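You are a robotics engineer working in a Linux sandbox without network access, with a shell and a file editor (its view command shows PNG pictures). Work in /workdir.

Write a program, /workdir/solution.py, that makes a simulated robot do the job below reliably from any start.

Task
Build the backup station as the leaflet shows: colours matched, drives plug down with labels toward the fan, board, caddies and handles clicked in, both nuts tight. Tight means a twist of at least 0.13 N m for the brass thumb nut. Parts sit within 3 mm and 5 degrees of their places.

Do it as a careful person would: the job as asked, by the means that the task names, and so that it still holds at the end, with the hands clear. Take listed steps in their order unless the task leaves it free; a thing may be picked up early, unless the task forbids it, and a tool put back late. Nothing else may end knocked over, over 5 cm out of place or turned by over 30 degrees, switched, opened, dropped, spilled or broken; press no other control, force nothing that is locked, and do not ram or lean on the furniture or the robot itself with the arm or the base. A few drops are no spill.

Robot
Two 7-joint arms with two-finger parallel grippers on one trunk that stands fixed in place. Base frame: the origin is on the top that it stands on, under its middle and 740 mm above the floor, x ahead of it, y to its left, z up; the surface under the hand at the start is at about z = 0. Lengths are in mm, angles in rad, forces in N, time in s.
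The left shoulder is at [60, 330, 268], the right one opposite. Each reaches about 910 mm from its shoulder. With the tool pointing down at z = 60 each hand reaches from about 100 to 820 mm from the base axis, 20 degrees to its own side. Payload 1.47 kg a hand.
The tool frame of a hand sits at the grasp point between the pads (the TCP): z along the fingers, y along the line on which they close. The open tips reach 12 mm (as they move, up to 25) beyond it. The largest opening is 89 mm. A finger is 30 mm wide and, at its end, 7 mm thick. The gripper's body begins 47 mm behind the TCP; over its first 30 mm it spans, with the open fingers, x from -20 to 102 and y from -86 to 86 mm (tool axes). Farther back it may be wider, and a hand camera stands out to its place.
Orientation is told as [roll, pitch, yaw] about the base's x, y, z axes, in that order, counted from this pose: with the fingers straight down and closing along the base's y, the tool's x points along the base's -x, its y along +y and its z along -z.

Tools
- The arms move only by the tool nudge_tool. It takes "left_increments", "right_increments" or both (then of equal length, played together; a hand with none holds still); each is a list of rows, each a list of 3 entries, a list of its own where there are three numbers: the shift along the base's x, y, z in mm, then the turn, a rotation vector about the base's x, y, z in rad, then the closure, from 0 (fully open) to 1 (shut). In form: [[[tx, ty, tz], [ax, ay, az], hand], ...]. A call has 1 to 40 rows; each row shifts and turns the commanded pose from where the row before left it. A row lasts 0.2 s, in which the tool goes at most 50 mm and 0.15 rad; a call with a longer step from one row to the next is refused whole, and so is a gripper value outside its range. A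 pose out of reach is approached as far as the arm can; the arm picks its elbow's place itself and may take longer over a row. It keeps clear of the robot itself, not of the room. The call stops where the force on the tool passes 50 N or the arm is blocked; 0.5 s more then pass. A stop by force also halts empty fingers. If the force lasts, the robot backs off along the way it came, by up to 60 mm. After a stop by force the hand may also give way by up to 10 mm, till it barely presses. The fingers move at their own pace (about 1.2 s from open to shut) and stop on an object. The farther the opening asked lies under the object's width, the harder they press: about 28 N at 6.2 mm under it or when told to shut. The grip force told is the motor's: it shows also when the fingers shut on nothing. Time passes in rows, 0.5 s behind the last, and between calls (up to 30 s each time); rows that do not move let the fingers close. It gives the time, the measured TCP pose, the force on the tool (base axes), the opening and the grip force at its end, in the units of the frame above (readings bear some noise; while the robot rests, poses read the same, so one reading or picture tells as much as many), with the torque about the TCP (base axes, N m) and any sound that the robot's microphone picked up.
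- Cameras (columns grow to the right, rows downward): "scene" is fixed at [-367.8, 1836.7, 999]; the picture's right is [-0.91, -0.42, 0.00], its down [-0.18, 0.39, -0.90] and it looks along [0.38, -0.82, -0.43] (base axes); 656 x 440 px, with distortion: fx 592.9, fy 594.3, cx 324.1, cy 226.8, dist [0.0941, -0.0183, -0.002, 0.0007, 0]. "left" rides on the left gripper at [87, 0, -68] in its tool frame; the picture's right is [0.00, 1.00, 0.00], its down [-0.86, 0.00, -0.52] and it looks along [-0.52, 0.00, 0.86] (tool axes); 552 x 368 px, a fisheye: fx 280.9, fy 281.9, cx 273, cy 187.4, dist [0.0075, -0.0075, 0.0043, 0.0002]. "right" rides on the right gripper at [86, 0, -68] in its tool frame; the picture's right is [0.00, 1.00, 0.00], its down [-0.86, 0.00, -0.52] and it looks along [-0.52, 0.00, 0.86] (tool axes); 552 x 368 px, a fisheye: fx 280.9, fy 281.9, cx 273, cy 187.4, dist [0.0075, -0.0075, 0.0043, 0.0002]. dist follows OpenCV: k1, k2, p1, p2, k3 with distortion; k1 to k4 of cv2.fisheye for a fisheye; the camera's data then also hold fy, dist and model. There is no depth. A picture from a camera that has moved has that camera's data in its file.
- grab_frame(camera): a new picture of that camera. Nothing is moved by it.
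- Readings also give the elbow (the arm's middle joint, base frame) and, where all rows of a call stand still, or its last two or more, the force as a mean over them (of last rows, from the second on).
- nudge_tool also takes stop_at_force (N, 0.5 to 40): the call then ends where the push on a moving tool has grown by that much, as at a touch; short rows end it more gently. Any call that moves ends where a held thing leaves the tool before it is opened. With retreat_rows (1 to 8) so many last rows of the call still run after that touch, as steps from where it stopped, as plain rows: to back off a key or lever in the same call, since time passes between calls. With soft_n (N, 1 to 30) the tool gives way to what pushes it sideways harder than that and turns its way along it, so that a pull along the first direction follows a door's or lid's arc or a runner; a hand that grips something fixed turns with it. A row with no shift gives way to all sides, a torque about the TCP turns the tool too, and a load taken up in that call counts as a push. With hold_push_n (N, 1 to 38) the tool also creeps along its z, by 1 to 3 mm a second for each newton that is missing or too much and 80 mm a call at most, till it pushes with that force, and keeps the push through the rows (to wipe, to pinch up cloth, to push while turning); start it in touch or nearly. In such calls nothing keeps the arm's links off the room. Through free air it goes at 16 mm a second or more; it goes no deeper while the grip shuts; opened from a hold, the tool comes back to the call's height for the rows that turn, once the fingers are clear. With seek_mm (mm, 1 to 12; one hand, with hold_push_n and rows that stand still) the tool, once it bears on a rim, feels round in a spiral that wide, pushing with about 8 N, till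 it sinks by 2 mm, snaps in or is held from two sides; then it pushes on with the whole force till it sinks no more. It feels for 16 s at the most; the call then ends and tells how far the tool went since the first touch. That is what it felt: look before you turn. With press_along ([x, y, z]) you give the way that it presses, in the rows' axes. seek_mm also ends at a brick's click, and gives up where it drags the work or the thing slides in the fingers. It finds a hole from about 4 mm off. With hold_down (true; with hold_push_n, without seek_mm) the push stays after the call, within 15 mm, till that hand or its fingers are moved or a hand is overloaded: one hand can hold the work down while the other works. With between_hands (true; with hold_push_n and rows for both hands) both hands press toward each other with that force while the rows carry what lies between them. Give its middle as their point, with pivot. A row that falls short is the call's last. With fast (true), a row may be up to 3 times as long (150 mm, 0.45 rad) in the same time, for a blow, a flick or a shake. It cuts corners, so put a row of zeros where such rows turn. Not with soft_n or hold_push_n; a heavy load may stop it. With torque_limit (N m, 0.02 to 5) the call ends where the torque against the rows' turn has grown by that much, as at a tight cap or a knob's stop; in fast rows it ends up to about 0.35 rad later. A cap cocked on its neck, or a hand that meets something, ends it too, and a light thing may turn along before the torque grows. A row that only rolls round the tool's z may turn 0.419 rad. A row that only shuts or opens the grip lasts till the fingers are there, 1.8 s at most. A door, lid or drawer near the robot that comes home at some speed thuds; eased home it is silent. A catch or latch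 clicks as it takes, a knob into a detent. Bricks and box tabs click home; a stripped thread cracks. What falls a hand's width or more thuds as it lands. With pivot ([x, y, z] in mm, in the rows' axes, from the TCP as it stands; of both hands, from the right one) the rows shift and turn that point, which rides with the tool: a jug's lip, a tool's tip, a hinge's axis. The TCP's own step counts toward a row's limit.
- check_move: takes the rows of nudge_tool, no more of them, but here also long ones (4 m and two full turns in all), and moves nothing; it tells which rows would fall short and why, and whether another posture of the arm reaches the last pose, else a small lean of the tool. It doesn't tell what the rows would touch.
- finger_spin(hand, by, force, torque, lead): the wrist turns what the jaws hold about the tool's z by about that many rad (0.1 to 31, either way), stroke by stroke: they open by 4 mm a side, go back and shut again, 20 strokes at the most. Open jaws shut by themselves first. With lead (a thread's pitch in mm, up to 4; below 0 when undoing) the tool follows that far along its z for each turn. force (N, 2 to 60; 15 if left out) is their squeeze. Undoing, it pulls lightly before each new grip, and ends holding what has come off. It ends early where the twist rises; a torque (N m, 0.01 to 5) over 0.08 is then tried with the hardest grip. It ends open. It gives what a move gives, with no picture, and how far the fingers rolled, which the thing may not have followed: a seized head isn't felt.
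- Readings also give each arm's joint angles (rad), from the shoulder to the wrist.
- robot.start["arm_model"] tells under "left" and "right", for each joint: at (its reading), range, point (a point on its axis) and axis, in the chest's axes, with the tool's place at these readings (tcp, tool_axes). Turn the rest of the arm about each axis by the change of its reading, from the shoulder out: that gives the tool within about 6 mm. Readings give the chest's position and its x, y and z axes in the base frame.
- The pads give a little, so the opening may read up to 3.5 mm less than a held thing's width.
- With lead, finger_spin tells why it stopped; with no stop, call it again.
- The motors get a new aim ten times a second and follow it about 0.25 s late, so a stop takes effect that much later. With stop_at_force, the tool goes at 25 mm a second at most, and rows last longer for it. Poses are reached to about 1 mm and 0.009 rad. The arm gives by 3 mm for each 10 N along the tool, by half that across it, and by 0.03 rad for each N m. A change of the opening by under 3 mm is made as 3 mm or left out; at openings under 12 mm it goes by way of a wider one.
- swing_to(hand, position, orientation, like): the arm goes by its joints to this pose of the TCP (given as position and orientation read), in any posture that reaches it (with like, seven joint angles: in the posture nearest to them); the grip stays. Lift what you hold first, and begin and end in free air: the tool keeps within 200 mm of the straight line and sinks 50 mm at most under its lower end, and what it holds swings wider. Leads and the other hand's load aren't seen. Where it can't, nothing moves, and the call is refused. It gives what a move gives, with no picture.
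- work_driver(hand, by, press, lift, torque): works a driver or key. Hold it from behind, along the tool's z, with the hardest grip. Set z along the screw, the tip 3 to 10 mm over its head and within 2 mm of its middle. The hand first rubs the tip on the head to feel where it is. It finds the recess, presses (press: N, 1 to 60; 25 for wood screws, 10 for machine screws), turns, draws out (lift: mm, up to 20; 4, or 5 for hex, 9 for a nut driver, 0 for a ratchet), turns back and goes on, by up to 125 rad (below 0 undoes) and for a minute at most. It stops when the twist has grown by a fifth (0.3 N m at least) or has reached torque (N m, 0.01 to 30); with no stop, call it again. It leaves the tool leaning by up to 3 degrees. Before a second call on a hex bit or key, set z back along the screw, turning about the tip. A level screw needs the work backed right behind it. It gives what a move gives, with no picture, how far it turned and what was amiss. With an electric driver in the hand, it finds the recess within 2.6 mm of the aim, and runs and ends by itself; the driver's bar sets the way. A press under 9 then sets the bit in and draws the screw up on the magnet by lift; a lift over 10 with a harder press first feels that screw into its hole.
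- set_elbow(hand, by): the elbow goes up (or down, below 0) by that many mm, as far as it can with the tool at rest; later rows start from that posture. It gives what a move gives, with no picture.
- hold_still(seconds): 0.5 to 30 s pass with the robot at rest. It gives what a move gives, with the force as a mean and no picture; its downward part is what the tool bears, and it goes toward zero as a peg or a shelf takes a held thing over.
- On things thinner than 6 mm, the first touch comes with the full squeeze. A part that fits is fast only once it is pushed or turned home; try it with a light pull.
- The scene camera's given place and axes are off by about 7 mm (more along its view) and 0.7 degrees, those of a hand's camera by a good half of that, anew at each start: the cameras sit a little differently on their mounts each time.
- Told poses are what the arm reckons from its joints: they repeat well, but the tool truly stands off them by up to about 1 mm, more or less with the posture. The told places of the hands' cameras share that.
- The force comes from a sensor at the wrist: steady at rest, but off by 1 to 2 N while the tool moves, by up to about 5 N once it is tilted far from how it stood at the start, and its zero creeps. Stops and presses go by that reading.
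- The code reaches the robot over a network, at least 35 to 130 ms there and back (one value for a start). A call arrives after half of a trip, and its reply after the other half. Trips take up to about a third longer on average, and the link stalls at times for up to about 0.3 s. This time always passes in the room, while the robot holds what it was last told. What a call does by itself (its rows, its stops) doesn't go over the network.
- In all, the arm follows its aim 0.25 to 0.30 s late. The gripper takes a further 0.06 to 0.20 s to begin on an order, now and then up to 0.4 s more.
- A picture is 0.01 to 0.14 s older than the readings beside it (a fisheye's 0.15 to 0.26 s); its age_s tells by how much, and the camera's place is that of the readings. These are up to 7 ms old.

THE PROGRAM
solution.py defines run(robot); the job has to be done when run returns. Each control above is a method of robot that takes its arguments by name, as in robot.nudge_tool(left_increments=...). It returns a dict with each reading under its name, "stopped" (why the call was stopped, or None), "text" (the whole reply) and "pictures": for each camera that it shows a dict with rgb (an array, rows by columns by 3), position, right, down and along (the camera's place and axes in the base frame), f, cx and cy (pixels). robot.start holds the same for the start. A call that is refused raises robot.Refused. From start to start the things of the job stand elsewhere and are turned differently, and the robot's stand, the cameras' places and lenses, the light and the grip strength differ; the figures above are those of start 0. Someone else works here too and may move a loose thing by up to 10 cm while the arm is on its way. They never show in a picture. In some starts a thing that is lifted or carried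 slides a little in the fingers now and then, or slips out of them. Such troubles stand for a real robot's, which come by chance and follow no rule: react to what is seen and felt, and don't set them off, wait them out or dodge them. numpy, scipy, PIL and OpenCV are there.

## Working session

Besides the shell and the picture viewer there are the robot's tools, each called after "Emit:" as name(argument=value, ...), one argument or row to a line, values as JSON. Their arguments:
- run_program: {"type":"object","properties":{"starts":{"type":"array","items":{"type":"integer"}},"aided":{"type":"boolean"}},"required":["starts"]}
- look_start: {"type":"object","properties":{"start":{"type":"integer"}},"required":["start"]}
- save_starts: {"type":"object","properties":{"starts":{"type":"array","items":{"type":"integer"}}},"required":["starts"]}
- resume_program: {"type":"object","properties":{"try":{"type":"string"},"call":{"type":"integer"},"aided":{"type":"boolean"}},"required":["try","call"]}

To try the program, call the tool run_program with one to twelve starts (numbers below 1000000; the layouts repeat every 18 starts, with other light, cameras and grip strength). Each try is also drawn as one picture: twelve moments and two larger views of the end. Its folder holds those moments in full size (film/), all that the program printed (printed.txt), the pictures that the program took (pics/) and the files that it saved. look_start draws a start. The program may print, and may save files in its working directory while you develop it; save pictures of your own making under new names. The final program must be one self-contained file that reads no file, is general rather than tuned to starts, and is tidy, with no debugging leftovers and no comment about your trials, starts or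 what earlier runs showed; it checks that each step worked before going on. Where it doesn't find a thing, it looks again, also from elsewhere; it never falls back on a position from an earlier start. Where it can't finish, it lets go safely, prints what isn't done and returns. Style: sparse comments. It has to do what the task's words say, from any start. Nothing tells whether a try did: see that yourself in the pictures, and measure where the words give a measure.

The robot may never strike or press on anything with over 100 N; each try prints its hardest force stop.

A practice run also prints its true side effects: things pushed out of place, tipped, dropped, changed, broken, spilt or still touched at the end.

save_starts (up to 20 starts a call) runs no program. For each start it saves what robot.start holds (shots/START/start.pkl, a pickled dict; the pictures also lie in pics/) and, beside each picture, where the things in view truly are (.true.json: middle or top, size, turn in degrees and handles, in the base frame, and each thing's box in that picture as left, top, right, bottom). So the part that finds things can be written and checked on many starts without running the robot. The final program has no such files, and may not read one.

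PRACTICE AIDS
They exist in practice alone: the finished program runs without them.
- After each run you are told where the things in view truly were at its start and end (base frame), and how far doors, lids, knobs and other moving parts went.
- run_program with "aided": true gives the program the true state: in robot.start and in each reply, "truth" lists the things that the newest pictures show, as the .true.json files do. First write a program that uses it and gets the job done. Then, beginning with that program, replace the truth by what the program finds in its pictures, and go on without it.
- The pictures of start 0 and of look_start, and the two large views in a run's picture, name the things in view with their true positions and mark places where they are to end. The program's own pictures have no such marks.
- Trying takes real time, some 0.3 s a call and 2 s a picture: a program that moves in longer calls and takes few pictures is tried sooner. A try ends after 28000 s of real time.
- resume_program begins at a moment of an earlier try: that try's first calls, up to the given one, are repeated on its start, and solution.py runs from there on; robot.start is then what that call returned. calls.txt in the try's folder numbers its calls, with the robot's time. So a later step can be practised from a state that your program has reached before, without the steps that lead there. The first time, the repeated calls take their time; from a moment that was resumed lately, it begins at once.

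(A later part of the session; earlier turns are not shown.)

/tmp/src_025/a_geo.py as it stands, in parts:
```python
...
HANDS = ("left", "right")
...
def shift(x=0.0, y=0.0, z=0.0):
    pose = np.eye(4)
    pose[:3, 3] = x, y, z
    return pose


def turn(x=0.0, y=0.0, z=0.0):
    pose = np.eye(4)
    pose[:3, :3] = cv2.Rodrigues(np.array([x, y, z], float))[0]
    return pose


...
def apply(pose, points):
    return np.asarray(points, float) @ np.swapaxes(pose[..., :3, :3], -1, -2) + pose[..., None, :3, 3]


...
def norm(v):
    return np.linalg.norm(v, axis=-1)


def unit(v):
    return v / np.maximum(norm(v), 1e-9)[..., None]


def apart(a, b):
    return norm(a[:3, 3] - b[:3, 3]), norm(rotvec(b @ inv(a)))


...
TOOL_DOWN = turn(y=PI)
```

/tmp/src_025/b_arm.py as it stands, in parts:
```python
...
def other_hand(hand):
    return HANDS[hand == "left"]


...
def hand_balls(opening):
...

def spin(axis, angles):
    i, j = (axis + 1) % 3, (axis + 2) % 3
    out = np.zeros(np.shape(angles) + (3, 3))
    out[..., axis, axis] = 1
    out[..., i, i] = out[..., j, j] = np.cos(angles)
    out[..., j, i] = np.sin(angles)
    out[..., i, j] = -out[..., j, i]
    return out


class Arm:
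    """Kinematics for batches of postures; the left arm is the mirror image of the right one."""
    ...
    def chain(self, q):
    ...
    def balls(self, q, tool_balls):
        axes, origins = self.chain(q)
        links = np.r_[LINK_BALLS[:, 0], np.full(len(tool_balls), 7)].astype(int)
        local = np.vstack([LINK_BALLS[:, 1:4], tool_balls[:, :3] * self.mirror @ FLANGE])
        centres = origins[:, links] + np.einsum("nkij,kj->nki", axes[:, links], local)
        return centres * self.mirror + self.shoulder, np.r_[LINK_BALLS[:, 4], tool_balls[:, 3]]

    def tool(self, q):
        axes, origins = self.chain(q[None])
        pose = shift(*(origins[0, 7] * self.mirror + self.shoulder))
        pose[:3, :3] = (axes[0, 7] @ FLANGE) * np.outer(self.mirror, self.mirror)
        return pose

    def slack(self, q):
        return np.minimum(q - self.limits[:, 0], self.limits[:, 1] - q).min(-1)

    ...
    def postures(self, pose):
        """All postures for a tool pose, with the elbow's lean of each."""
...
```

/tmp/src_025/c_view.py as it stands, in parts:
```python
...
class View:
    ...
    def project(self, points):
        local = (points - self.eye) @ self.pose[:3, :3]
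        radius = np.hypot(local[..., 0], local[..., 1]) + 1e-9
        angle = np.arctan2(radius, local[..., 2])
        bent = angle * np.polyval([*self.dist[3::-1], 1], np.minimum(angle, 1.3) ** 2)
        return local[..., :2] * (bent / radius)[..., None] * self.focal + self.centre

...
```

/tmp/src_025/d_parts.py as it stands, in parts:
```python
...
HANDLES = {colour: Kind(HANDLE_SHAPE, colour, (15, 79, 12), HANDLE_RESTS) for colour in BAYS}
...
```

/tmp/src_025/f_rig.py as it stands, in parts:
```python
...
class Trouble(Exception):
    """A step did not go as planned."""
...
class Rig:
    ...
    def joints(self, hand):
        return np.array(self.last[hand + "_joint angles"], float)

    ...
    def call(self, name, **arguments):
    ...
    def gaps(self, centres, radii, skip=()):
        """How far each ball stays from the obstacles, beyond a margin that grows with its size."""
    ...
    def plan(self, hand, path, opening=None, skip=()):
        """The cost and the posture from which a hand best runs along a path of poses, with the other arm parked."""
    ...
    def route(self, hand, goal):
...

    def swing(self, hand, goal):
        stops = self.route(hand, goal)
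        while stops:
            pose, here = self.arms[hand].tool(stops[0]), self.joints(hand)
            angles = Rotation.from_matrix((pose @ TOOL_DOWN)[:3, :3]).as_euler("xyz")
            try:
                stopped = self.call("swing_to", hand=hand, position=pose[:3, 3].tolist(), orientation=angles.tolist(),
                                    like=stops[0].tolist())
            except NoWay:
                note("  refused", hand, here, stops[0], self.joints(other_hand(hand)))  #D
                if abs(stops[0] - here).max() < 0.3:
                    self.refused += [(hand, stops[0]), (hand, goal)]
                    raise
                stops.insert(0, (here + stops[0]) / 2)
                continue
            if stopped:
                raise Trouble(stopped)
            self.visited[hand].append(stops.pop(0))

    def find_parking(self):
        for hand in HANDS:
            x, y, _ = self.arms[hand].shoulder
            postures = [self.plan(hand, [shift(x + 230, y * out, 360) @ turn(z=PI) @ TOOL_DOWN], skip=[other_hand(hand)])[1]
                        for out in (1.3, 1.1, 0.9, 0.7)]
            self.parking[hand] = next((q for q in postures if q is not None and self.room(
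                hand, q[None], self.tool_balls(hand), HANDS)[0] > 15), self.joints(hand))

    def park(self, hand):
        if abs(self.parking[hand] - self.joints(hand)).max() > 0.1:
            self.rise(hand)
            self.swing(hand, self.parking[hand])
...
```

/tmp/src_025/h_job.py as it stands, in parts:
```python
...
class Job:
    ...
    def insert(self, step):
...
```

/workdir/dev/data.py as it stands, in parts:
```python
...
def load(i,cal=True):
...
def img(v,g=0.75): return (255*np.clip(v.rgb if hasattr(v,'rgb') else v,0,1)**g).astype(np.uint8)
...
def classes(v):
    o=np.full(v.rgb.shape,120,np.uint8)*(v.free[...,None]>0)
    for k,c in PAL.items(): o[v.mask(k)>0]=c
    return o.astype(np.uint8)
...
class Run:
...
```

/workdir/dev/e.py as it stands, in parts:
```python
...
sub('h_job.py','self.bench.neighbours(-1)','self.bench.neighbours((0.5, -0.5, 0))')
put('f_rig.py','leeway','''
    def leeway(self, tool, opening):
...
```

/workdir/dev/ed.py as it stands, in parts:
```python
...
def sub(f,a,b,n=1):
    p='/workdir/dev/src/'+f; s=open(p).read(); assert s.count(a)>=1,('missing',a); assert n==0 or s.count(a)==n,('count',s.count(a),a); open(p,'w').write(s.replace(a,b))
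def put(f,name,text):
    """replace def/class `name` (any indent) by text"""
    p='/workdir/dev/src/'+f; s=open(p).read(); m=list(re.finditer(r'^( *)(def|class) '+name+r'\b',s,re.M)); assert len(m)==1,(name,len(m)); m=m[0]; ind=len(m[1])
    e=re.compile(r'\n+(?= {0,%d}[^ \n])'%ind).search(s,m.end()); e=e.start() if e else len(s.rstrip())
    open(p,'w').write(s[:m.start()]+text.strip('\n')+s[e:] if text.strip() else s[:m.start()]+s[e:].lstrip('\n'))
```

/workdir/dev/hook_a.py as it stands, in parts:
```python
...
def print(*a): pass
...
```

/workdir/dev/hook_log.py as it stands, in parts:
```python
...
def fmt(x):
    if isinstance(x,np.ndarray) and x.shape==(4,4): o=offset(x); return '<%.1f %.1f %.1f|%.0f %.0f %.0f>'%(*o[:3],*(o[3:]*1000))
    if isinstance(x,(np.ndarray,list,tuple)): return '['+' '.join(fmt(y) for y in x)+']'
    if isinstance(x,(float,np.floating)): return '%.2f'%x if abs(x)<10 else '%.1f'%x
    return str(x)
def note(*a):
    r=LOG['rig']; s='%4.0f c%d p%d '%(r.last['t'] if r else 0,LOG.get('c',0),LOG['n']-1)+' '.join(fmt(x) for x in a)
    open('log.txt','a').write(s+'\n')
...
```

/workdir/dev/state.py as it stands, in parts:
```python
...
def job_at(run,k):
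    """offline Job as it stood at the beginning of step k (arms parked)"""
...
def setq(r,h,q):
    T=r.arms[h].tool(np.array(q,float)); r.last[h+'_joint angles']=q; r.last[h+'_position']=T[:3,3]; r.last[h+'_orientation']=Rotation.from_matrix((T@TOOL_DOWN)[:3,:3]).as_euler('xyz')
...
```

View /workdir/runs/025_start108/film.png

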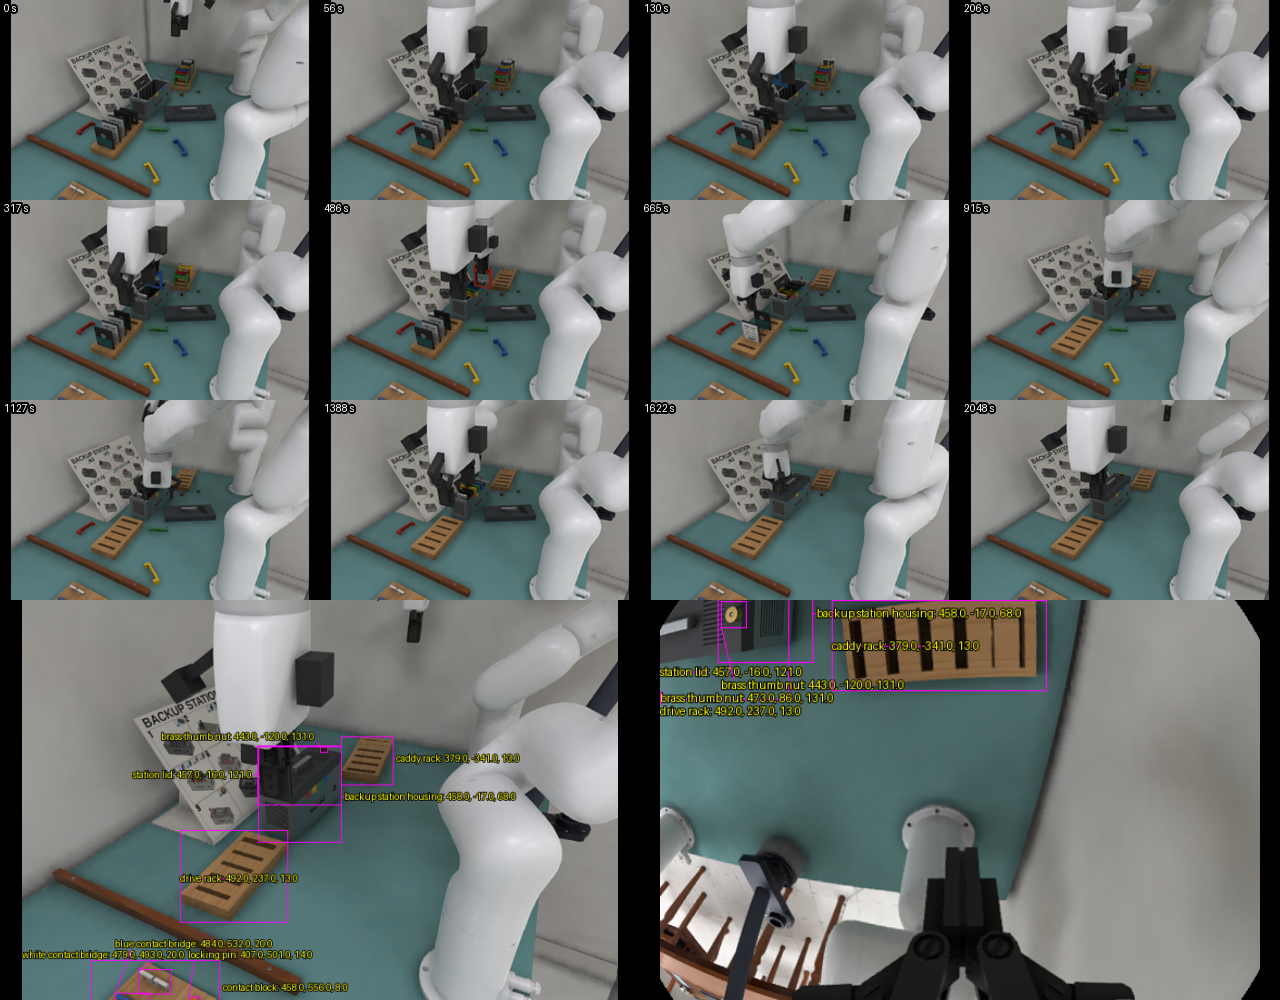

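```bash
cd /workdir/dev; cat > t1.py <<'E'
from state import *
job=job_at('025_start108',12); r=job.rig
R=Run('025_start108')
j2=job_at('025_start108',13)
V=j2.rig.visited['right'][39:]
a,b=V[5],V[11]; arm=r.arms['right']; T=R.raw[110][2]
for t in np.linspace(0,1,26):
    q=a+(b-a)*t; c,ra=arm.balls(q[None],hand_balls(0)); c=c[0]
    o={}
    for k in ('mast','side wall','front wall','leaflet'):
        g=r.gaps(c[4:],ra[4:],[x for x in r.obstacles if x!=k]); o[k]=(round(g.min()),int(g.argmin())+4)
    print('%.2f'%t,fmt(arm.tool(q)[:3,3]),fmt(apart(arm.tool(q),T)),o)
E
./py t1.py
```

```text
0.00 [229.9 -134.2 400.0] [215.2 2.08] {'mast': (71, 18), 'side wall': (18, 10), 'front wall': (412, 4), 'leaflet': (401, 4)}
0.04 [282.3 -124.7 372.4] [170.5 2.02] {'mast': (96, 20), 'side wall': (32, 10), 'front wall': (396, 56), 'leaflet': (390, 25)}
0.08 [332.5 -121.0 346.5] [134.6 1.98] {'mast': (116, 15), 'side wall': (46, 10), 'front wall': (357, 56), 'leaflet': (334, 25)}
0.12 [380.0 -122.2 323.8] [112.4 1.95] {'mast': (130, 14), 'side wall': (59, 10), 'front wall': (320, 56), 'leaflet': (282, 40)}
0.16 [424.0 -126.8 305.1] [107.6 1.95] {'mast': (135, 13), 'side wall': (73, 10), 'front wall': (287, 56), 'leaflet': (235, 40)}
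0.20 [464.1 -133.5 291.1] [117.2 1.97] {'mast': (132, 13), 'side wall': (86, 10), 'front wall': (257, 56), 'leaflet': (193, 40)}
0.24 [499.7 -141.3 281.8] [134.2 2.00] {'mast': (130, 13), 'side wall': (93, 6), 'front wall': (231, 56), 'leaflet': (157, 40)}
0.28 [530.6 -149.3 276.8] [152.5 2.04] {'mast': (128, 13), 'side wall': (98, 4), 'front wall': (200, 25), 'leaflet': (128, 25)}
0.32 [556.3 -157.2 275.4] [169.1 2.09] {'mast': (126, 9), 'side wall': (102, 4), 'front wall': (173, 25), 'leaflet': (105, 25)}
0.36 [576.7 -164.8 277.1] [182.3 2.15] {'mast': (110, 9), 'side wall': (105, 4), 'front wall': (152, 25), 'leaflet': (87, 25)}
0.40 [591.5 -172.5 281.1] [191.2 2.21] {'mast': (95, 9), 'side wall': (109, 4), 'front wall': (136, 25), 'leaflet': (76, 25)}
0.44 [600.8 -180.7 287.1] [195.4 2.27] {'mast': (81, 9), 'side wall': (112, 4), 'front wall': (126, 25), 'leaflet': (70, 25)}
0.48 [604.5 -189.9 294.5] [194.5 2.32] {'mast': (69, 9), 'side wall': (115, 4), 'front wall': (122, 25), 'leaflet': (70, 25)}
0.52 [602.7 -200.5 303.1] [188.7 2.37] {'mast': (58, 9), 'side wall': (118, 4), 'front wall': (123, 25), 'leaflet': (74, 25)}
0.56 [595.2 -212.8 312.8] [178.0 2.41] {'mast': (50, 9), 'side wall': (121, 4), 'front wall': (129, 25), 'leaflet': (84, 25)}
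0.60 [582.3 -226.9 323.2] [162.9 2.44] {'mast': (43, 9), 'side wall': (124, 4), 'front wall': (140, 25), 'leaflet': (98, 25)}
0.64 [563.9 -242.5 334.0] [144.5 2.45] {'mast': (37, 9), 'side wall': (127, 4), 'front wall': (157, 25), 'leaflet': (117, 25)}
0.68 [540.3 -259.5 344.5] [124.3 2.45] {'mast': (34, 9), 'side wall': (130, 4), 'front wall': (178, 25), 'leaflet': (141, 25)}
0.72 [511.6 -277.3 354.1] [105.6 2.44] {'mast': (32, 9), 'side wall': (133, 4), 'front wall': (201, 56), 'leaflet': (169, 25)}
0.76 [478.5 -295.4 361.8] [94.1 2.42] {'mast': (32, 9), 'side wall': (135, 4), 'front wall': (224, 56), 'leaflet': (203, 40)}
0.80 [441.4 -313.2 366.9] [96.3 2.38] {'mast': (35, 9), 'side wall': (137, 4), 'front wall': (251, 56), 'leaflet': (239, 40)}
0.84 [401.2 -330.3 368.3] [114.1 2.33] {'mast': (39, 9), 'side wall': (139, 4), 'front wall': (280, 56), 'leaflet': (277, 40)}
0.88 [359.0 -346.0 365.6] [143.0 2.27] {'mast': (46, 9), 'side wall': (123, 20), 'front wall': (312, 56), 'leaflet': (316, 40)}
0.92 [315.7 -360.1 358.2] [178.2 2.21] {'mast': (55, 9), 'side wall': (101, 20), 'front wall': (344, 56), 'leaflet': (352, 40)}
0.96 [272.4 -372.3 346.3] [216.3 2.15] {'mast': (66, 9), 'side wall': (78, 20), 'front wall': (378, 56), 'leaflet': (387, 40)}
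1.00 [230.0 -382.3 330.0] [255.6 2.08] {'mast': (79, 9), 'side wall': (55, 20), 'front wall': (410, 56), 'leaflet': (412, 4)}
```

```bash
cd /workdir/dev; cat > t1.py <<'E'
from state import *
job=job_at('025_start108',12); r=job.rig
R=Run('025_start108')
j2=job_at('025_start108',13)
V=j2.rig.visited['right'][39:]
print([fmt(q) for q in j2.rig.visited['left'][len(r.visited['left']):]][:22])
arm=r.arms['right']; T=R.raw[110][2]
r.visited['right']+=V[:5]; setq(r,'right',V[4]); r.last['right_opening']=R.raw[110][4]; print(R.raw[110][4],R.raw[108][4])
L=[q for q in j2.rig.visited['left'] if apart(r.arms['left'].tool(q),R.raw[109][2])[0]<3][0]; setq(r,'left',L)
goal=r.plan('right',[arm.tool(V[11])])[1]; print('goal',fmt(goal))
st=r.route('right',goal); print(fmt(st))
P,l=arm.postures(T)
for q,x in zip(P,l):
    if arm.slack(q)>0: 
        c,ra=arm.balls(q[None],hand_balls(0)); c=c[0]; o={}
        for k in ('mast','side wall'):
            g=r.gaps(c[4:],ra[4:],[x for x in r.obstacles if x!=k]); o[k]=(round(g.min()),int(g.argmin())+4)
        print(fmt(q),fmt(x),o)
E
./py t1.py | head -90; grep -n "swing_to" ../runs/025_start108/calls.txt | awk '$1+0>=684 && $1+0<800' | head -0; sed -n 270,330p ../runs/025_start108/log.txt | grep -v hardest | cut -c1-200
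```

```text
['[0.57 -0.28 0.00 2.53 0.00 0.89 2.41]', '[0.56 -0.30 0.00 2.55 -0.00 0.89 -0.71]', '[0.56 -0.29 0.00 2.54 0.00 0.89 2.41]', '[0.72 -0.25 0.00 2.00 -0.22 1.60 2.31]', '[0.57 -0.28 0.00 2.53 -0.00 0.89 -0.72]', '[0.56 -0.29 0.00 2.54 -0.00 0.89 -0.72]', '[0.56 -0.29 0.00 2.54 -0.00 0.89 -0.72]', '[0.55 0.27 0.00 1.54 -0.24 1.01 0.65]', '[0.82 -0.27 0.00 2.10 -0.24 1.12 0.90]', '[1.39 -0.58 -0.12 2.31 -0.36 1.33 1.37]', '[0.73 -1.27 0.00 2.64 -0.20 1.54 0.72]', '[0.31 -0.68 0.00 2.43 -0.10 1.11 0.34]', '[0.18 -0.00 0.00 1.89 -0.09 0.86 0.22]', '[-0.24 0.02 0.00 1.86 0.12 0.88 -0.30]', '[-0.41 -0.63 0.00 2.40 0.13 1.11 -0.45]', '[-0.76 -1.18 -0.06 2.62 0.16 1.49 -0.78]', '[0.57 -0.28 0.00 2.53 -0.00 0.89 -0.73]', '[0.53 -0.65 0.00 2.41 0.09 1.09 -0.29]', '[0.56 -0.28 0.00 2.53 0.00 0.89 2.42]', '[0.56 -0.30 0.00 2.55 -0.00 0.89 -0.73]', '[0.56 -0.29 0.00 2.54 0.00 0.89 2.41]', '[0.56 -0.30 0.00 2.55 -0.00 0.89 -0.72]']
88.8 88.8
goal [-0.49 -1.35 0.00 2.66 0.14 1.56 -0.48]
[[-1.74 0.35 2.96 1.90 2.80 -1.48 -1.91] [-0.49 -1.35 0.00 2.66 0.14 1.56 -0.48]]
[1.96 1.24 -2.54 2.70 -1.51 -1.16 -2.36] -1.10 {'mast': (-46, 9), 'side wall': (41, 4)}
[2.78 1.27 -2.37 2.85 1.42 0.46 1.33] -1.10 {'mast': (59, 13), 'side wall': (4, 4)}
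[2.04 1.19 -2.56 2.70 -1.54 -1.07 -2.36] -1.00 {'mast': (-32, 9), 'side wall': (36, 4)}
[2.86 1.20 -2.40 2.86 1.36 0.37 1.36] -1.00 {'mast': (76, 13), 'side wall': (3, 4)}
[2.14 1.13 -2.59 2.70 -1.58 -0.98 -2.36] -0.90 {'mast': (-14, 9), 'side wall': (30, 4)}
[2.94 1.14 -2.44 2.87 1.28 0.28 1.41] -0.90 {'mast': (89, 16), 'side wall': (2, 4)}
[2.23 1.08 -2.63 2.70 -1.62 -0.89 -2.36] -0.80 {'mast': (6, 9), 'side wall': (25, 4)}
[3.02 1.09 -2.49 2.89 1.16 0.20 1.48] -0.80 {'mast': (93, 16), 'side wall': (2, 4)}
[2.33 1.04 -2.67 2.70 -1.66 -0.79 -2.35] -0.70 {'mast': (28, 9), 'side wall': (19, 4)}
[2.44 0.99 -2.72 2.69 -1.72 -0.70 -2.33] -0.60 {'mast': (52, 9), 'side wall': (15, 4)}
[2.56 0.95 -2.78 2.68 -1.79 -0.60 -2.29] -0.50 {'mast': (78, 9), 'side wall': (10, 4)}
[2.69 0.91 -2.84 2.66 -1.89 -0.50 -2.21] -0.40 {'mast': (107, 9), 'side wall': (6, 4)}
[-3.04 1.02 -2.81 2.99 0.29 0.04 2.12] -0.40 {'mast': (130, 16), 'side wall': (-13, 10)}
[2.84 0.86 -2.91 2.62 -2.08 -0.40 -2.03] -0.30 {'mast': (142, 9), 'side wall': (3, 4)}
[-2.77 0.72 -2.83 2.61 2.16 -0.37 0.31] -0.30 {'mast': (138, 15), 'side wall': (-28, 10)}
[-3.02 1.02 -2.90 2.99 0.04 0.03 2.29] -0.30 {'mast': (144, 16), 'side wall': (-24, 10)}
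[-2.59 0.71 -2.92 2.65 1.94 -0.46 0.51] -0.20 {'mast': (135, 18), 'side wall': (-48, 10)}
[-3.00 1.02 -2.98 2.99 -0.21 0.04 2.46] -0.20 {'mast': (158, 17), 'side wall': (-33, 10)}
[-2.43 0.70 -3.03 2.67 1.83 -0.56 0.61] -0.10 {'mast': (134, 18), 'side wall': (-65, 10)}
[-2.11 0.70 3.03 2.69 1.69 -0.74 0.69] 0.10 {'mast': (133, 18), 'side wall': (-89, 10)}
[-1.96 0.72 2.92 2.70 1.64 -0.83 0.70] 0.20 {'mast': (133, 18), 'side wall': (-97, 10)}
[-1.82 0.75 2.82 2.70 1.60 -0.93 0.71] 0.30 {'mast': (133, 18), 'side wall': (-103, 10)}
[-2.62 1.01 2.84 2.87 -1.30 0.30 -3.05] 0.40 {'mast': (195, 20), 'side wall': (-124, 10)}
[-1.68 0.78 2.73 2.70 1.56 -1.02 0.71] 0.40 {'mast': (133, 18), 'side wall': (-107, 10)}
[-2.51 1.04 2.78 2.86 -1.37 0.39 -3.00] 0.50 {'mast': (195, 20), 'side wall': (-143, 10)}
[-1.56 0.83 2.65 2.70 1.53 -1.11 0.71] 0.50 {'mast': (133, 18), 'side wall': (-108, 10)}
[-2.41 1.07 2.72 2.85 -1.43 0.48 -2.98] 0.60 {'mast': (195, 20), 'side wall': (-161, 10)}
[-1.44 0.88 2.58 2.70 1.49 -1.20 0.70] 0.60 {'mast': (133, 18), 'side wall': (-107, 10)}
[-2.31 1.11 2.67 2.85 -1.48 0.57 -2.96] 0.70 {'mast': (195, 20), 'side wall': (-176, 10)}
[-1.34 0.93 2.52 2.69 1.46 -1.30 0.69] 0.70 {'mast': (133, 18), 'side wall': (-103, 10)}
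[-2.21 1.16 2.62 2.85 -1.52 0.66 -2.95] 0.80 {'mast': (195, 20), 'side wall': (-189, 10)}
[-1.24 0.99 2.47 2.69 1.43 -1.39 0.68] 0.80 {'mast': (133, 18), 'side wall': (-99, 9)}
[-2.12 1.21 2.58 2.85 -1.56 0.76 -2.95] 0.90 {'mast': (195, 20), 'side wall': (-200, 10)}
[-1.15 1.05 2.43 2.69 1.39 -1.48 0.66] 0.90 {'mast': (133, 18), 'side wall': (-97, 9)}
[-2.03 1.27 2.55 2.85 -1.59 0.85 -2.95] 1.00 {'mast': (195, 20), 'side wall': (-207, 10)}
[-1.07 1.12 2.40 2.68 1.36 -1.57 0.64] 1.00 {'mast': (134, 18), 'side wall': (-92, 9)}
[-1.95 1.32 2.52 2.85 -1.62 0.95 -2.95] 1.10 {'mast': (195, 20), 'side wall': (-212, 10)}
[-0.99 1.18 2.38 2.68 1.32 -1.66 0.61] 1.10 {'mast': (134, 18), 'side wall': (-85, 9)}
[-1.19 -1.24 0.60 2.70 -1.51 -1.16 -2.36] -1.10 {'mast': (-46, 9), 'side wall': (106, 17)}
[-0.36 -1.27 0.78 2.85 1.42 0.46 1.33] -1.10 {'mast': (59, 13), 'side wall': (112, 6)}
[-1.10 -1.19 0.58 2.70 -1.54 -1.07 -2.36] -1.00 {'mast': (-32, 9), 'side wall': (106, 17)}
[-0.28 -1.20 0.74 2.86 1.36 0.37 1.36] -1.00 {'mast': (76, 13), 'side wall': (104, 6)}
[-1.01 -1.13 0.55 2.70 -1.58 -0.98 -2.36] -0.90 {'mast': (-14, 9), 'side wall': (106, 17)}
[-0.20 -1.14 0.70 2.87 1.28 0.28 1.41] -0.90 {'mast': (89, 16), 'side wall': (83, 10)}
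[-0.91 -1.08 0.51 2.70 -1.62 -0.89 -2.36] -0.80 {'mast': (6, 9), 'side wall': (106, 17)}
[-0.12 -1.09 0.65 2.89 1.16 0.20 1.48] -0.80 {'mast': (93, 16), 'side wall': (59, 10)}
[-0.81 -1.04 0.47 2.70 -1.66 -0.79 -2.35] -0.70 {'mast': (28, 9), 'side wall': (106, 17)}
[-0.04 -1.06 0.59 2.91 1.01 0.13 1.60] -0.70 {'mast': (99, 16), 'side wall': (37, 10)}
[-0.70 -0.99 0.42 2.69 -1.72 -0.70 -2.33] -0.60 {'mast': (52, 9), 'side wall': (105, 17)}
[0.02 -1.04 0.51 2.94 0.79 0.08 1.76] -0.60 {'mast': (107, 16), 'side wall': (17, 10)}
[-0.58 -0.95 0.36 2.68 -1.79 -0.60 -2.29] -0.50 {'mast': (78, 9), 'side wall': (105, 17)}
[0.07 -1.03 0.42 2.97 0.54 0.05 1.94] -0.50 {'mast': (118, 16), 'side wall': (0, 10)}
[-0.46 -0.91 0.30 2.66 -1.89 -0.50 -2.21] -0.40 {'mast': (103, 5), 'side wall': (94, 10)}
[0.10 -1.02 0.33 2.99 0.29 0.04 2.12] -0.40 {'mast': (123, 4), 'side wall': (-13, 10)}
[-0.30 -0.86 0.23 2.62 -2.08 -0.40 -2.03] -0.30 {'mast': (109, 5), 'side wall': (57, 10)}
[-0.03 -0.78 0.25 2.49 -2.86 -0.29 -1.16] -0.30 {'mast': (123, 4), 'side wall': (11, 10)}
[0.37 -0.72 0.31 2.61 2.16 -0.37 0.31] -0.30 {'mast': (127, 4), 'side wall': (-28, 10)}
[0.12 -1.02 0.24 2.99 0.04 0.03 2.29] -0.30 {'mast': (123, 4), 'side wall': (-24, 10)}
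[0.55 -0.71 0.22 2.65 1.94 -0.46 0.51] -0.20 {'mast': (133, 4), 'side wall': (-48, 10)}
[0.14 -1.02 0.16 2.99 -0.21 0.04 2.46] -0.20 {'mast': (123, 4), 'side wall': (-33, 10)}
[0.71 -0.70 0.11 2.67 1.83 -0.56 0.61] -0.10 {'mast': (134, 18), 'side wall': (-65, 10)}
[0.16 -1.01 0.08 2.98 -0.44 0.05 2.63] -0.10 {'mast': (123, 4), 'side wall': (-43, 10)}
[0.87 -0.69 0.00 2.69 1.75 -0.65 0.66] 0.00 {'mast': (133, 18), 'side wall': (-78, 10)}
[0.20 -1.00 0.00 2.96 -0.67 0.07 2.79] 0.00 {'mast': (124, 4), 'side wall': (-54, 10)}
[1.03 -0.70 -0.11 2.69 1.69 -0.74 0.69] 0.10 {'mast': (133, 18), 'side wall': (-89, 10)}
[0.25 -0.99 -0.08 2.93 -0.88 0.10 2.94] 0.10 {'mast': (125, 4), 'side wall': (-68, 10)}
[1.18 -0.72 -0.22 2.70 1.64 -0.83 0.70] 0.20 {'mast': (133, 18), 'side wall': (-97, 10)}
[1.32 -0.75 -0.32 2.70 1.60 -0.93 0.71] 0.30 {'mast': (133, 18), 'side wall': (-103, 10)}
[0.52 -1.01 -0.30 2.87 -1.30 0.30 -3.05] 0.40 {'mast': (132, 4), 'side wall': (-124, 10)}
[1.46 -0.78 -0.41 2.70 1.56 -1.02 0.71] 0.40 {'mast': (133, 18), 'side wall': (-107, 10)}
[0.63 -1.04 -0.36 2.86 -1.37 0.39 -3.00] 0.50 {'mast': (137, 4), 'side wall': (-143, 10)}
[1.58 -0.83 -0.49 2.70 1.53 -1.11 0.71] 0.50 {'mast': (133, 18), 'side wall': (-108, 10)}
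[0.73 -1.07 -0.42 2.85 -1.43 0.48 -2.98] 0.60 {'mast': (141, 4), 'side wall': (-161, 10)}
[1.70 -0.88 -0.56 2.70 1.49 -1.20 0.70] 0.60 {'mast': (133, 18), 'side wall': (-107, 10)}
[0.83 -1.11 -0.47 2.85 -1.48 0.57 -2.96] 0.70 {'mast': (147, 4), 'side wall': (-176, 10)}
[1.80 -0.93 -0.62 2.69 1.46 -1.30 0.69] 0.70 {'mast': (133, 18), 'side wall': (-103, 10)}
[0.93 -1.16 -0.52 2.85 -1.52 0.66 -2.95] 0.80 {'mast': (152, 4), 'side wall': (-189, 10)}
[1.90 -0.99 -0.67 2.69 1.43 -1.39 0.68] 0.80 {'mast': (133, 18), 'side wall': (-99, 9)}
[1.02 -1.21 -0.56 2.85 -1.56 0.76 -2.95] 0.90 {'mast': (158, 4), 'side wall': (-200, 10)}
[1.99 -1.05 -0.71 2.69 1.39 -1.48 0.66] 0.90 {'mast': (133, 18), 'side wall': (-97, 9)}
[1.11 -1.27 -0.59 2.85 -1.59 0.85 -2.95] 1.00 {'mast': (164, 4), 'side wall': (-207, 10)}
[2.08 -1.12 -0.74 2.68 1.36 -1.57 0.64] 1.00 {'mast': (134, 18), 'side wall': (-92, 9)}
[1.19 -1.32 -0.62 2.85 -1.62 0.95 -2.95] 1.10 {'mast': (170, 4), 'side wall': (-212, 10)}
[2.16 -1.18 -0.76 2.68 1.32 -1.66 0.61] 1.10 {'mast': (134, 18), 'side wall': (-85, 9)}
 916 c632 p93   close left - 0.49 0.91 <366.1 131.7 7.5|-1421 1057 1420>
 916 c632 p93   choice 0.21 [left True 0.00]
 920 c636 p94   close left - 0.51 0.67 <363.8 138.8 19.3|-2514 1883 0>
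 920 c636 p94   choice 0.20 [left True 0.00]
 923 c640 p95   close left - 0.50 0.62 <363.8 138.9 19.3|-2516 1882 0>
 927 c643 p96   close left - 0.35 0.84 <365.7 131.9 7.3|-1419 1058 1419>
 980 c684 p108   TROUBLE stopped (right hand): the arm was blocked (forearm on something outside); the commanded pose is now the measured one
 984 c689 p110   candidates [[0.36 [362.8 136.2]]]
 984 c689 p110   choice 1.07 [left True 0.00]
 993 c693 p111   close left - 0.48 0.61 <363.3 139.1 19.3|-2510 1889 -0>
 996 c696 p112   close left - 0.39 0.86 <365.9 132.1 7.3|-1418 1059 1417>
1002 c700 p113   candidates [[0.53 [365.6 137.3]]]
1002 c700 p113   choice 1.02 [left True 0.00]
1008 c704 p114   close left - 0.48 1.00 <364.7 132.9 7.5|-1417 1060 1417>
1008 c704 p114   choice 0.93 [left True 0.00]
1015 c708 p115   close left - 0.48 0.51 <360.4 150.1 7.5|1416 -1060 1417>
1015 c708 p115   choice 0.91 [left True 0.00]
1022 c712 p116   close left - 0.51 1.00 <364.3 132.9 7.5|-993 -1333 -993>
1022 c712 p116   choice 0.92 [left True 0.00]
1030 c716 p117   close left - 0.49 0.91 <365.9 131.5 7.5|-1418 1059 1418>
1035 c719 p118   close left - 0.39 0.85 <365.7 131.8 7.3|-1422 1056 1421>
```

```bash
cd /workdir/dev; grep -h "refused" ../runs/025_start108/log.txt | cut -c1-220; grep -c "refused" ../runs/025_*/log.txt; cat ed.py; cat mk; cat > t1.py <<'E'
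from state import *
import glob
for d in sorted(glob.glob('/workdir/runs/025_*')):
    n=d.split('/')[-1]; k=max(int(f.split('state')[1][:-4]) for f in glob.glob(d+'/state*.pkl'))
    rd=pickle.load(open(d+'/state%d.pkl'%k,'rb'))[0]; out=[]
    for h in HANDS:
        arm=Arm(rd['start'],h); V=rd['visited'][h]
        for a,b in zip(V,V[1:]):
            P=arm.chain(np.linspace(a,b,21))[1][:,7]; u=unit(P[-1]-P[0]); s=np.clip((P-P[0])@u,0,norm(P[-1]-P[0]))
            out.append((norm(P-P[0]-s[:,None]*u).max(),norm(P-np.linspace(P[0],P[-1],21)).max(),min(P[0,2],P[-1,2])-P[:,2].min(),abs(b-a)[:6].max()))
    o=np.array(out); print(n,len(o),(o[:,0]>200).sum(),(o[:,1]>120).sum(),(o[:,2]>50).sum(),(o[:,2]>30).sum(),(o[:,3]>1.6).sum())
E
./py t1.py
```

```text
../runs/025_start108/log.txt:0
../runs/025_start110/log.txt:3
../runs/025_start111/log.txt:4
../runs/025_start112/log.txt:7
../runs/025_start113/log.txt:0
../runs/025_start115/log.txt:3
../runs/025_start117/log.txt:0
../runs/025_start118/log.txt:4
../runs/025_start120/log.txt:3
../runs/025_start122/log.txt:6
../runs/025_start124/log.txt:3
../runs/025_start125/log.txt:0
import re
def sub(f,a,b,n=1):
    p='/workdir/dev/src/'+f; s=open(p).read(); assert s.count(a)>=1,('missing',a); assert n==0 or s.count(a)==n,('count',s.count(a),a); open(p,'w').write(s.replace(a,b))
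def put(f,name,text):
    """replace def/class `name` (any indent) by text"""
    p='/workdir/dev/src/'+f; s=open(p).read(); m=list(re.finditer(r'^( *)(def|class) '+name+r'\b',s,re.M)); assert len(m)==1,(name,len(m)); m=m[0]; ind=len(m[1])
    e=re.compile(r'\n+(?= {0,%d}[^ \n])'%ind).search(s,m.end()); e=e.start() if e else len(s.rstrip())
    open(p,'w').write(s[:m.start()]+text.strip('\n')+s[e:] if text.strip() else s[:m.start()]+s[e:].lstrip('\n'))
#!/bin/bash
# mk [hooks] | mk final: concatenate src/*.py to dev/sol.py and solution.py
cd /workdir/dev; first=1; for f in src/*.py; do [ $first = 1 ] || printf '\n\n'; first=0; cat $f; done > sol.py
if [ "$1" = final ]; then grep -v '#D$' sol.py > ../solution.py; exit; fi
cp sol.py ../solution.py
if [ -n "$1" ]; then printf '\n\n' >> ../solution.py; cat "$@" >> ../solution.py; fi
025_start108 186 4 8 1 3 8
025_start110 125 2 12 0 0 5
025_start111 124 1 3 0 0 5
025_start112 101 2 3 0 0 2
025_start113 101 0 3 0 0 0
025_start115 123 3 14 0 0 4
025_start117 109 0 2 0 0 1
025_start118 125 1 6 0 0 1
025_start120 121 1 6 0 0 4
025_start122 114 0 7 0 0 1
025_start124 105 2 3 0 0 2
025_start125 116 1 4 0 0 1
```

```bash
cd /workdir/dev; cat > e1.py <<'E'
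from ed import *
sub('b_arm.py','''    def slack(self, q):''','''    def strays(self, a, b):
        """Whether a run by joints is so wide that the robot might take a way of its own."""
        track = self.chain(np.linspace(a, b, 21))[1][:, 7]
        return (norm(track - np.linspace(track[0], track[-1], 21)).max() > 130 or abs(b - a)[:6].max() > 1.6
                or track[:, 2].min() < track[[0, -1], 2].min() - 35)

    def slack(self, q):''')
put('f_rig.py','swing','''
    def swing(self, hand, goal):
        arm, stops = self.arms[hand], self.route(hand, goal)
        while stops:
            here = self.joints(hand)
            while arm.strays(here, stops[0]):
                stops.insert(0, (here + stops[0]) / 2)
            pose = arm.tool(stops[0])
            angles = Rotation.from_matrix((pose @ TOOL_DOWN)[:3, :3]).as_euler("xyz")
            try:
                stopped = self.call("swing_to", hand=hand, position=pose[:3, 3].tolist(), orientation=angles.tolist(),
                                    like=stops[0].tolist())
            except NoWay as refusal:  #D
                note("  refused", hand, here, stops[0], self.joints(other_hand(hand)), refusal)  #D
                if abs(stops[0] - here).max() < 0.3:  #D
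                    self.refused += [(hand, stops[0]), (hand, goal)]  #D
                    raise  #D
                stops.insert(0, (here + stops[0]) / 2)  #D
                continue  #D
            except NoWay:
                if abs(stops[0] - here).max() < 0.3:
                    self.refused += [(hand, stops[0]), (hand, goal)]
                    raise
                stops.insert(0, (here + stops[0]) / 2)
                continue
            if abs(self.joints(hand) - stops[0]).max() > 0.08: note("  other posture", hand, here, stops[0], self.joints(hand))  #D
            if stopped:
                raise Trouble(stopped)
            self.visited[hand].append(stops.pop(0))
''')
E
./py e1.py
grep -h "refused" ../runs/025_*/log.txt | cut -c1-220 | head -40
```

```text
1270 c894 p143   refused right [-1.28 -0.56 0.89 2.51 -2.65 -1.07 1.63] [0.72 0.19 0.00 1.95 -0.00 1.00 -2.14] [-0.40 -0.76 -0.01 2.30 -0.00 1.61 -0.41]
1270 c894 p143   refused right [-1.28 -0.56 0.89 2.51 -2.65 -1.07 1.63] [-0.28 -0.19 0.44 2.23 -1.33 -0.03 -0.25] [-0.40 -0.76 -0.01 2.30 -0.00 1.61 -0.41]
1272 c895 p143   refused right [-0.77 -0.37 0.66 2.37 -2.00 -0.55 0.70] [-0.28 -0.19 0.44 2.23 -1.33 -0.03 -0.25] [-0.40 -0.76 -0.01 2.29 -0.00 1.61 -0.41]
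1032 c683 p99   refused left [1.92 -0.76 -0.58 2.76 2.70 -1.10 -2.38] [0.92 -0.64 0.00 2.79 0.47 0.24 2.58] [-0.15 -0.84 0.16 2.33 0.12 1.66 -0.03]
1036 c684 p99   refused left [1.36 -0.69 -0.25 2.76 1.62 -0.39 0.07] [0.92 -0.64 0.00 2.79 0.47 0.24 2.58] [-0.15 -0.84 0.16 2.33 0.12 1.66 -0.03]
1036 c684 p99   refused left [1.36 -0.69 -0.25 2.76 1.62 -0.39 0.07] [1.14 -0.67 -0.13 2.78 1.05 -0.07 1.32] [-0.15 -0.84 0.16 2.33 0.12 1.66 -0.03]
1169 c770 p110   refused left [-0.55 0.29 1.56 2.19 -0.35 0.98 -2.70] [-0.30 -0.29 1.23 2.24 0.25 1.02 -1.70] [-0.15 -0.84 0.16 2.32 0.12 1.66 -0.03]
 472 c292 p47   refused left [-0.40 -0.76 -0.01 2.29 -0.00 1.61 -0.41] [1.09 0.76 0.00 1.10 -0.00 1.29 0.88] [-0.13 -0.83 -0.01 2.33 -0.00 1.64 -0.14]
 958 c629 p98   refused left [1.08 -0.67 -0.78 2.64 2.62 -1.08 -2.33] [0.92 -0.65 0.00 2.79 0.46 0.25 2.59] [-0.13 -0.83 -0.01 2.33 -0.00 1.64 -0.13]
 962 c630 p98   refused left [0.93 -0.64 -0.34 2.71 1.55 -0.38 0.13] [0.92 -0.65 0.00 2.79 0.46 0.25 2.59] [-0.13 -0.82 -0.00 2.32 -0.00 1.64 -0.13]
 962 c630 p98   refused left [0.93 -0.64 -0.34 2.71 1.55 -0.38 0.13] [0.93 -0.65 -0.17 2.75 1.00 -0.06 1.36] [-0.13 -0.82 -0.00 2.32 -0.00 1.64 -0.13]
1047 c690 p106   refused left [1.73 -0.71 -0.66 2.71 2.68 -1.08 -1.57] [0.92 -0.63 0.00 2.76 0.44 0.26 2.60] [-0.14 -0.83 -0.00 2.33 0.00 1.64 -0.14]
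1050 c691 p106   refused left [1.26 -0.65 -0.28 2.73 1.56 -0.37 0.53] [0.92 -0.63 0.00 2.76 0.44 0.26 2.60] [-0.14 -0.83 -0.00 2.33 0.00 1.64 -0.14]
1050 c691 p106   refused left [1.26 -0.65 -0.28 2.73 1.56 -0.37 0.53] [1.09 -0.64 -0.14 2.75 1.00 -0.06 1.57] [-0.14 -0.83 -0.00 2.33 0.00 1.64 -0.14]
 892 c598 p91   refused left [0.89 -0.77 -0.50 2.74 2.69 -1.06 -2.37] [-0.41 -0.76 0.00 2.29 0.00 1.61 -0.41] [0.52 -0.22 0.03 2.44 0.01 0.92 -0.99]
 892 c598 p91   refused left [0.89 -0.77 -0.50 2.74 2.69 -1.06 -2.37] [0.24 -0.77 -0.25 2.52 1.35 0.28 -1.39] [0.52 -0.22 0.03 2.44 0.01 0.92 -0.99]
 893 c599 p91   refused left [0.60 -0.78 -0.40 2.63 1.99 -0.41 -1.85] [0.24 -0.77 -0.25 2.52 1.35 0.28 -1.39] [0.52 -0.22 0.03 2.44 0.01 0.92 -0.99]
1129 c763 p115   refused left [1.17 -0.68 -0.82 2.62 2.60 -1.08 -2.46] [0.81 -0.67 0.13 2.80 0.68 0.27 2.42] [-0.23 -0.83 0.05 2.33 0.04 1.64 -0.19]
1133 c764 p115   refused left [0.94 -0.66 -0.31 2.70 1.68 -0.38 -0.05] [0.81 -0.67 0.13 2.80 0.68 0.27 2.42] [-0.23 -0.82 0.05 2.32 0.04 1.65 -0.19]
1133 c764 p115   refused left [0.94 -0.66 -0.31 2.70 1.68 -0.38 -0.05] [0.88 -0.66 -0.09 2.75 1.18 -0.05 1.18] [-0.23 -0.82 0.05 2.32 0.04 1.65 -0.19]
2205 c1462 p303   refused right [0.00 0.11 0.18 1.82 0.31 0.70 -0.72] [1.68 -0.40 -0.36 2.14 2.70 -1.33 -1.71] [-0.75 -1.18 -0.06 2.62 0.15 1.49 -0.78]
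 883 c594 p96   refused left [2.21 -0.73 -0.60 2.73 2.70 -1.09 -2.42] [0.92 -0.65 0.00 2.79 0.46 0.25 2.58] [-0.13 -0.83 -0.00 2.33 -0.01 1.64 -0.14]
 887 c595 p96   refused left [1.50 -0.68 -0.25 2.77 1.58 -0.38 0.10] [0.92 -0.65 0.00 2.79 0.46 0.25 2.58] [-0.13 -0.83 -0.00 2.33 -0.01 1.64 -0.14]
 887 c595 p96   refused left [1.50 -0.68 -0.25 2.77 1.58 -0.38 0.10] [1.21 -0.66 -0.12 2.78 1.02 -0.07 1.34] [-0.13 -0.83 -0.00 2.33 -0.01 1.64 -0.14]
 830 c560 p82   refused left [0.87 0.37 0.67 1.82 2.88 -1.04 -0.67] [0.92 -0.65 0.00 2.79 0.46 0.24 2.58] [-0.23 -0.83 0.05 2.33 0.04 1.64 -0.19]
 833 c561 p82   refused left [0.82 -0.14 0.41 2.30 1.68 -0.39 0.96] [0.92 -0.65 0.00 2.79 0.46 0.24 2.58] [-0.23 -0.83 0.05 2.33 0.04 1.64 -0.19]
 833 c561 p82   refused left [0.82 -0.14 0.41 2.30 1.68 -0.39 0.96] [0.87 -0.40 0.20 2.55 1.07 -0.07 1.77] [-0.23 -0.83 0.05 2.33 0.04 1.64 -0.19]
1528 c942 p130   refused right [-0.96 -0.57 0.90 2.51 -2.64 -1.07 1.16] [0.11 -0.27 0.34 2.44 0.11 0.95 -2.46] [-0.39 -0.76 -0.01 2.29 -0.00 1.61 -0.40]
1528 c942 p130   refused right [-0.96 -0.57 0.90 2.51 -2.64 -1.07 1.16] [-0.43 -0.42 0.62 2.48 -1.27 -0.06 -0.65] [-0.39 -0.76 -0.01 2.29 -0.00 1.61 -0.40]
1530 c943 p130   refused right [-0.67 -0.48 0.74 2.49 -1.97 -0.56 0.26] [-0.43 -0.42 0.62 2.48 -1.27 -0.06 -0.65] [-0.39 -0.76 -0.01 2.29 -0.00 1.61 -0.40]
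 922 c651 p93   refused left [1.33 -0.62 -0.80 2.61 2.64 -1.05 -1.29] [0.92 -0.65 0.00 2.79 0.47 0.24 2.58] [-0.40 -0.76 -0.01 2.30 -0.01 1.61 -0.40]
 925 c652 p93   refused left [1.06 -0.62 -0.35 2.70 1.56 -0.37 0.66] [0.92 -0.65 0.00 2.79 0.47 0.24 2.58] [-0.40 -0.76 -0.01 2.29 -0.01 1.61 -0.40]
 925 c652 p93   refused left [1.06 -0.62 -0.35 2.70 1.56 -0.37 0.66] [0.99 -0.63 -0.18 2.75 1.01 -0.07 1.62] [-0.40 -0.76 -0.01 2.29 -0.01 1.61 -0.40]
```

```bash
cd /workdir/dev; cat > e1.py <<'E'
from ed import *
sub('b_arm.py','''def spin(axis, angles):''','''def halfway(a, b):
    """A stop between two postures at which the wrist is not straight."""
    return max((a + share * (b - a) for share in (0.5, 0.35, 0.65)), key=lambda q: min(abs(q[5]), 0.25))


def spin(axis, angles):''')
put('f_rig.py','swing','''
    def swing(self, hand, goal):
        arm, stops = self.arms[hand], self.route(hand, goal)
        while stops:
            here = self.joints(hand)
            while arm.strays(here, stops[0]):
                stops.insert(0, halfway(here, stops[0]))
            pose = arm.tool(stops[0])
            angles = Rotation.from_matrix((pose @ TOOL_DOWN)[:3, :3]).as_euler("xyz")
            try:
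                stopped = self.call("swing_to", hand=hand, position=pose[:3, 3].tolist(), orientation=angles.tolist(),
                                    like=stops[0].tolist())
            except NoWay:
                note("  refused", hand, here, stops[0], self.joints(other_hand(hand)), traceback.format_exc()[-160:-1])  #D
                if abs(stops[0] - here).max() < 0.3:
                    self.refused += [(hand, stops[0]), (hand, goal)]
                    raise
                stops.insert(0, halfway(here, stops[0]))
                continue
            if abs(self.joints(hand) - stops[0]).max() > 0.15: note("  other posture", hand, here, stops[0], self.joints(hand))  #D
            if stopped:
                raise Trouble(stopped)
            self.visited[hand].append(stops.pop(0))
''')
E
./py e1.py; ./mk hook_log.py hook_a.py; cat > t1.py <<'E'
from state import *
R=Run('025_start108'); K=HANDLES['green']; ims=[]
P=shift(364.5,132.5,7.5)@turn(-1.418,1.059,1.418)
for k in (93,94,95,96,114,115,116,118):
    v=R[k]; uv=v.project(apply(P,K.shape.points)); a=np.maximum(uv.min(0)-25,0).astype(int); b=(uv.max(0)+25).astype(int)
    im=np.hstack([img(v)[a[1]:b[1],a[0]:b[0]],classes(v)[a[1]:b[1],a[0]:b[0]]]); f=600/im.shape[1]; f=min(f,300/im.shape[0]); im=cv2.resize(im,None,fx=f,fy=f,interpolation=cv2.INTER_CUBIC)
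    ims.append(np.pad(im,((0,300-im.shape[0]),(0,600-im.shape[1]),(0,0))))
cv2.imwrite('/tmp/a.png',np.vstack([np.hstack(ims[i:i+2]) for i in range(0,8,2)])[...,::-1])
E
./py t1.py; grep -n "green handle" ../runs/025_start108/log.txt;  awk '/== green handle/,/== yellow handle/' ../runs/025_start108/log.txt | grep -v "hardest\|choice" | cut -c1-170 | sed -n 20,60p
```

```text
260: 882 c613 p88 == green handle 
1035 c719 p118   close left - 0.39 0.85 <365.7 131.8 7.3|-1422 1056 1421>
1097 c767 p133   candidates [[0.38 [366.5 133.5]]]
1104 c771 p134   close left - 0.47 0.95 <366.1 131.8 7.5|-1419 1058 1419>
1107 c774 p135   close left - 0.40 0.83 <365.7 132.1 7.3|-1421 1057 1421>
1112 c778 p136   candidates [[0.61 [365.6 137.1]]]
1117 c782 p137   close left - 0.47 0.94 <366.0 131.4 7.5|-1419 1059 1419>
1120 c786 p138   close left - 0.49 0.65 <364.0 138.7 19.3|-2514 1885 -0>
1124 c790 p139   close left - 0.51 0.98 <366.2 131.6 7.5|-1417 1060 1417>
1128 c794 p140   close left - 0.49 0.65 <363.8 138.7 19.3|-2513 1885 -0>
1132 c798 p141   close left - 0.50 0.52 <363.9 138.7 19.3|-2516 1882 0>
1136 c801 p142   close left - 0.38 0.88 <365.7 132.0 7.3|-1419 1059 1418>
1176 c838 p154   candidates [[0.47 [365.7 133.2]]]
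1182 c842 p155   close left - 0.51 0.57 <363.6 139.2 19.3|-2510 1889 0>
1185 c846 p156   close left - 0.50 0.55 <363.7 138.8 19.3|-2517 1879 0>
1189 c849 p157   close left - 0.38 0.85 <365.5 132.0 7.3|-1417 1060 1417>
1194 c853 p158   candidates [[0.62 [365.6 137.0]]]
1198 c857 p159   close left - 0.47 0.95 <365.7 131.6 7.5|-1419 1059 1419>
1201 c861 p160   close left - 0.46 0.98 <365.9 131.5 7.5|-1418 1059 1418>
1204 c864 p161   close left - 0.41 0.86 <365.7 132.1 7.3|-1418 1059 1418>
1204 c864 p161   TROUBLE it was not found within reach
1212 c870 p163   candidates [[0.47 [365.7 133.2]]]
1217 c874 p164   close left - 0.47 0.61 <363.7 139.0 19.2|-2518 1878 0>
1220 c878 p165   close left - 0.49 0.97 <365.8 131.7 7.5|-1419 1058 1419>
1224 c882 p166   close left - 0.49 0.99 <365.8 131.6 7.5|-1419 1058 1419>
1228 c885 p167   close left - 0.41 0.86 <365.8 132.0 7.3|-1419 1058 1419>
1233 c889 p168   candidates [[0.54 [366.2 136.9]]]
1240 c894 p169   close right - 0.68 1.00 <365.7 131.4 7.5|-1420 1058 1419>
1247 c898 p170   close right - 0.60 0.94 <366.3 130.1 7.4|-1416 1061 1416>
1250 c901 p171   close right - 0.49 0.85 <366.2 130.1 7.3|-1415 1062 1414>
1255 c904 p171   trim 2 <-0.1 -0.2 -0.1|0 2 -0>
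1256 c905 p171   taken 1256.0 78.8 <0.2 0.0 0.2|0 -2 -0>
1265 c911 p172   offered 0.53 <0.8 -1.9 2.8|-1 20 -6>
1268 c914 p173   offered 0.58 <2.3 1.5 -1.0|-18 -55 -2>
1272 c916 p173   taken 1271.8 15.1 <-0.4 0.0 -0.6|0 3 0>
1281 c923 p174   in hand 0.51 <0.9 -0.1 -1.0|-2 -20 0>
1285 c926 p175   in hand 0.63 <0.8 -0.2 -0.7|-7 -22 0>
1285 c926 p175   housing 0.64 <-0.4 -0.1 -0.6|1 2 1>
1288 c929 p176   in hand 0.67 <0.7 -0.2 -0.7|-13 -22 1>
1288 c929 p176   housing 0.65 <-0.0 0.0 -0.5|1 1 -1>
1292 c934 p176   trim 0 <0.6 -0.4 0.1|1 -5 -0>
1296 c936 p176   bore 2.72 -1.78 6 0 [-0.60 0.10 0.30]
```

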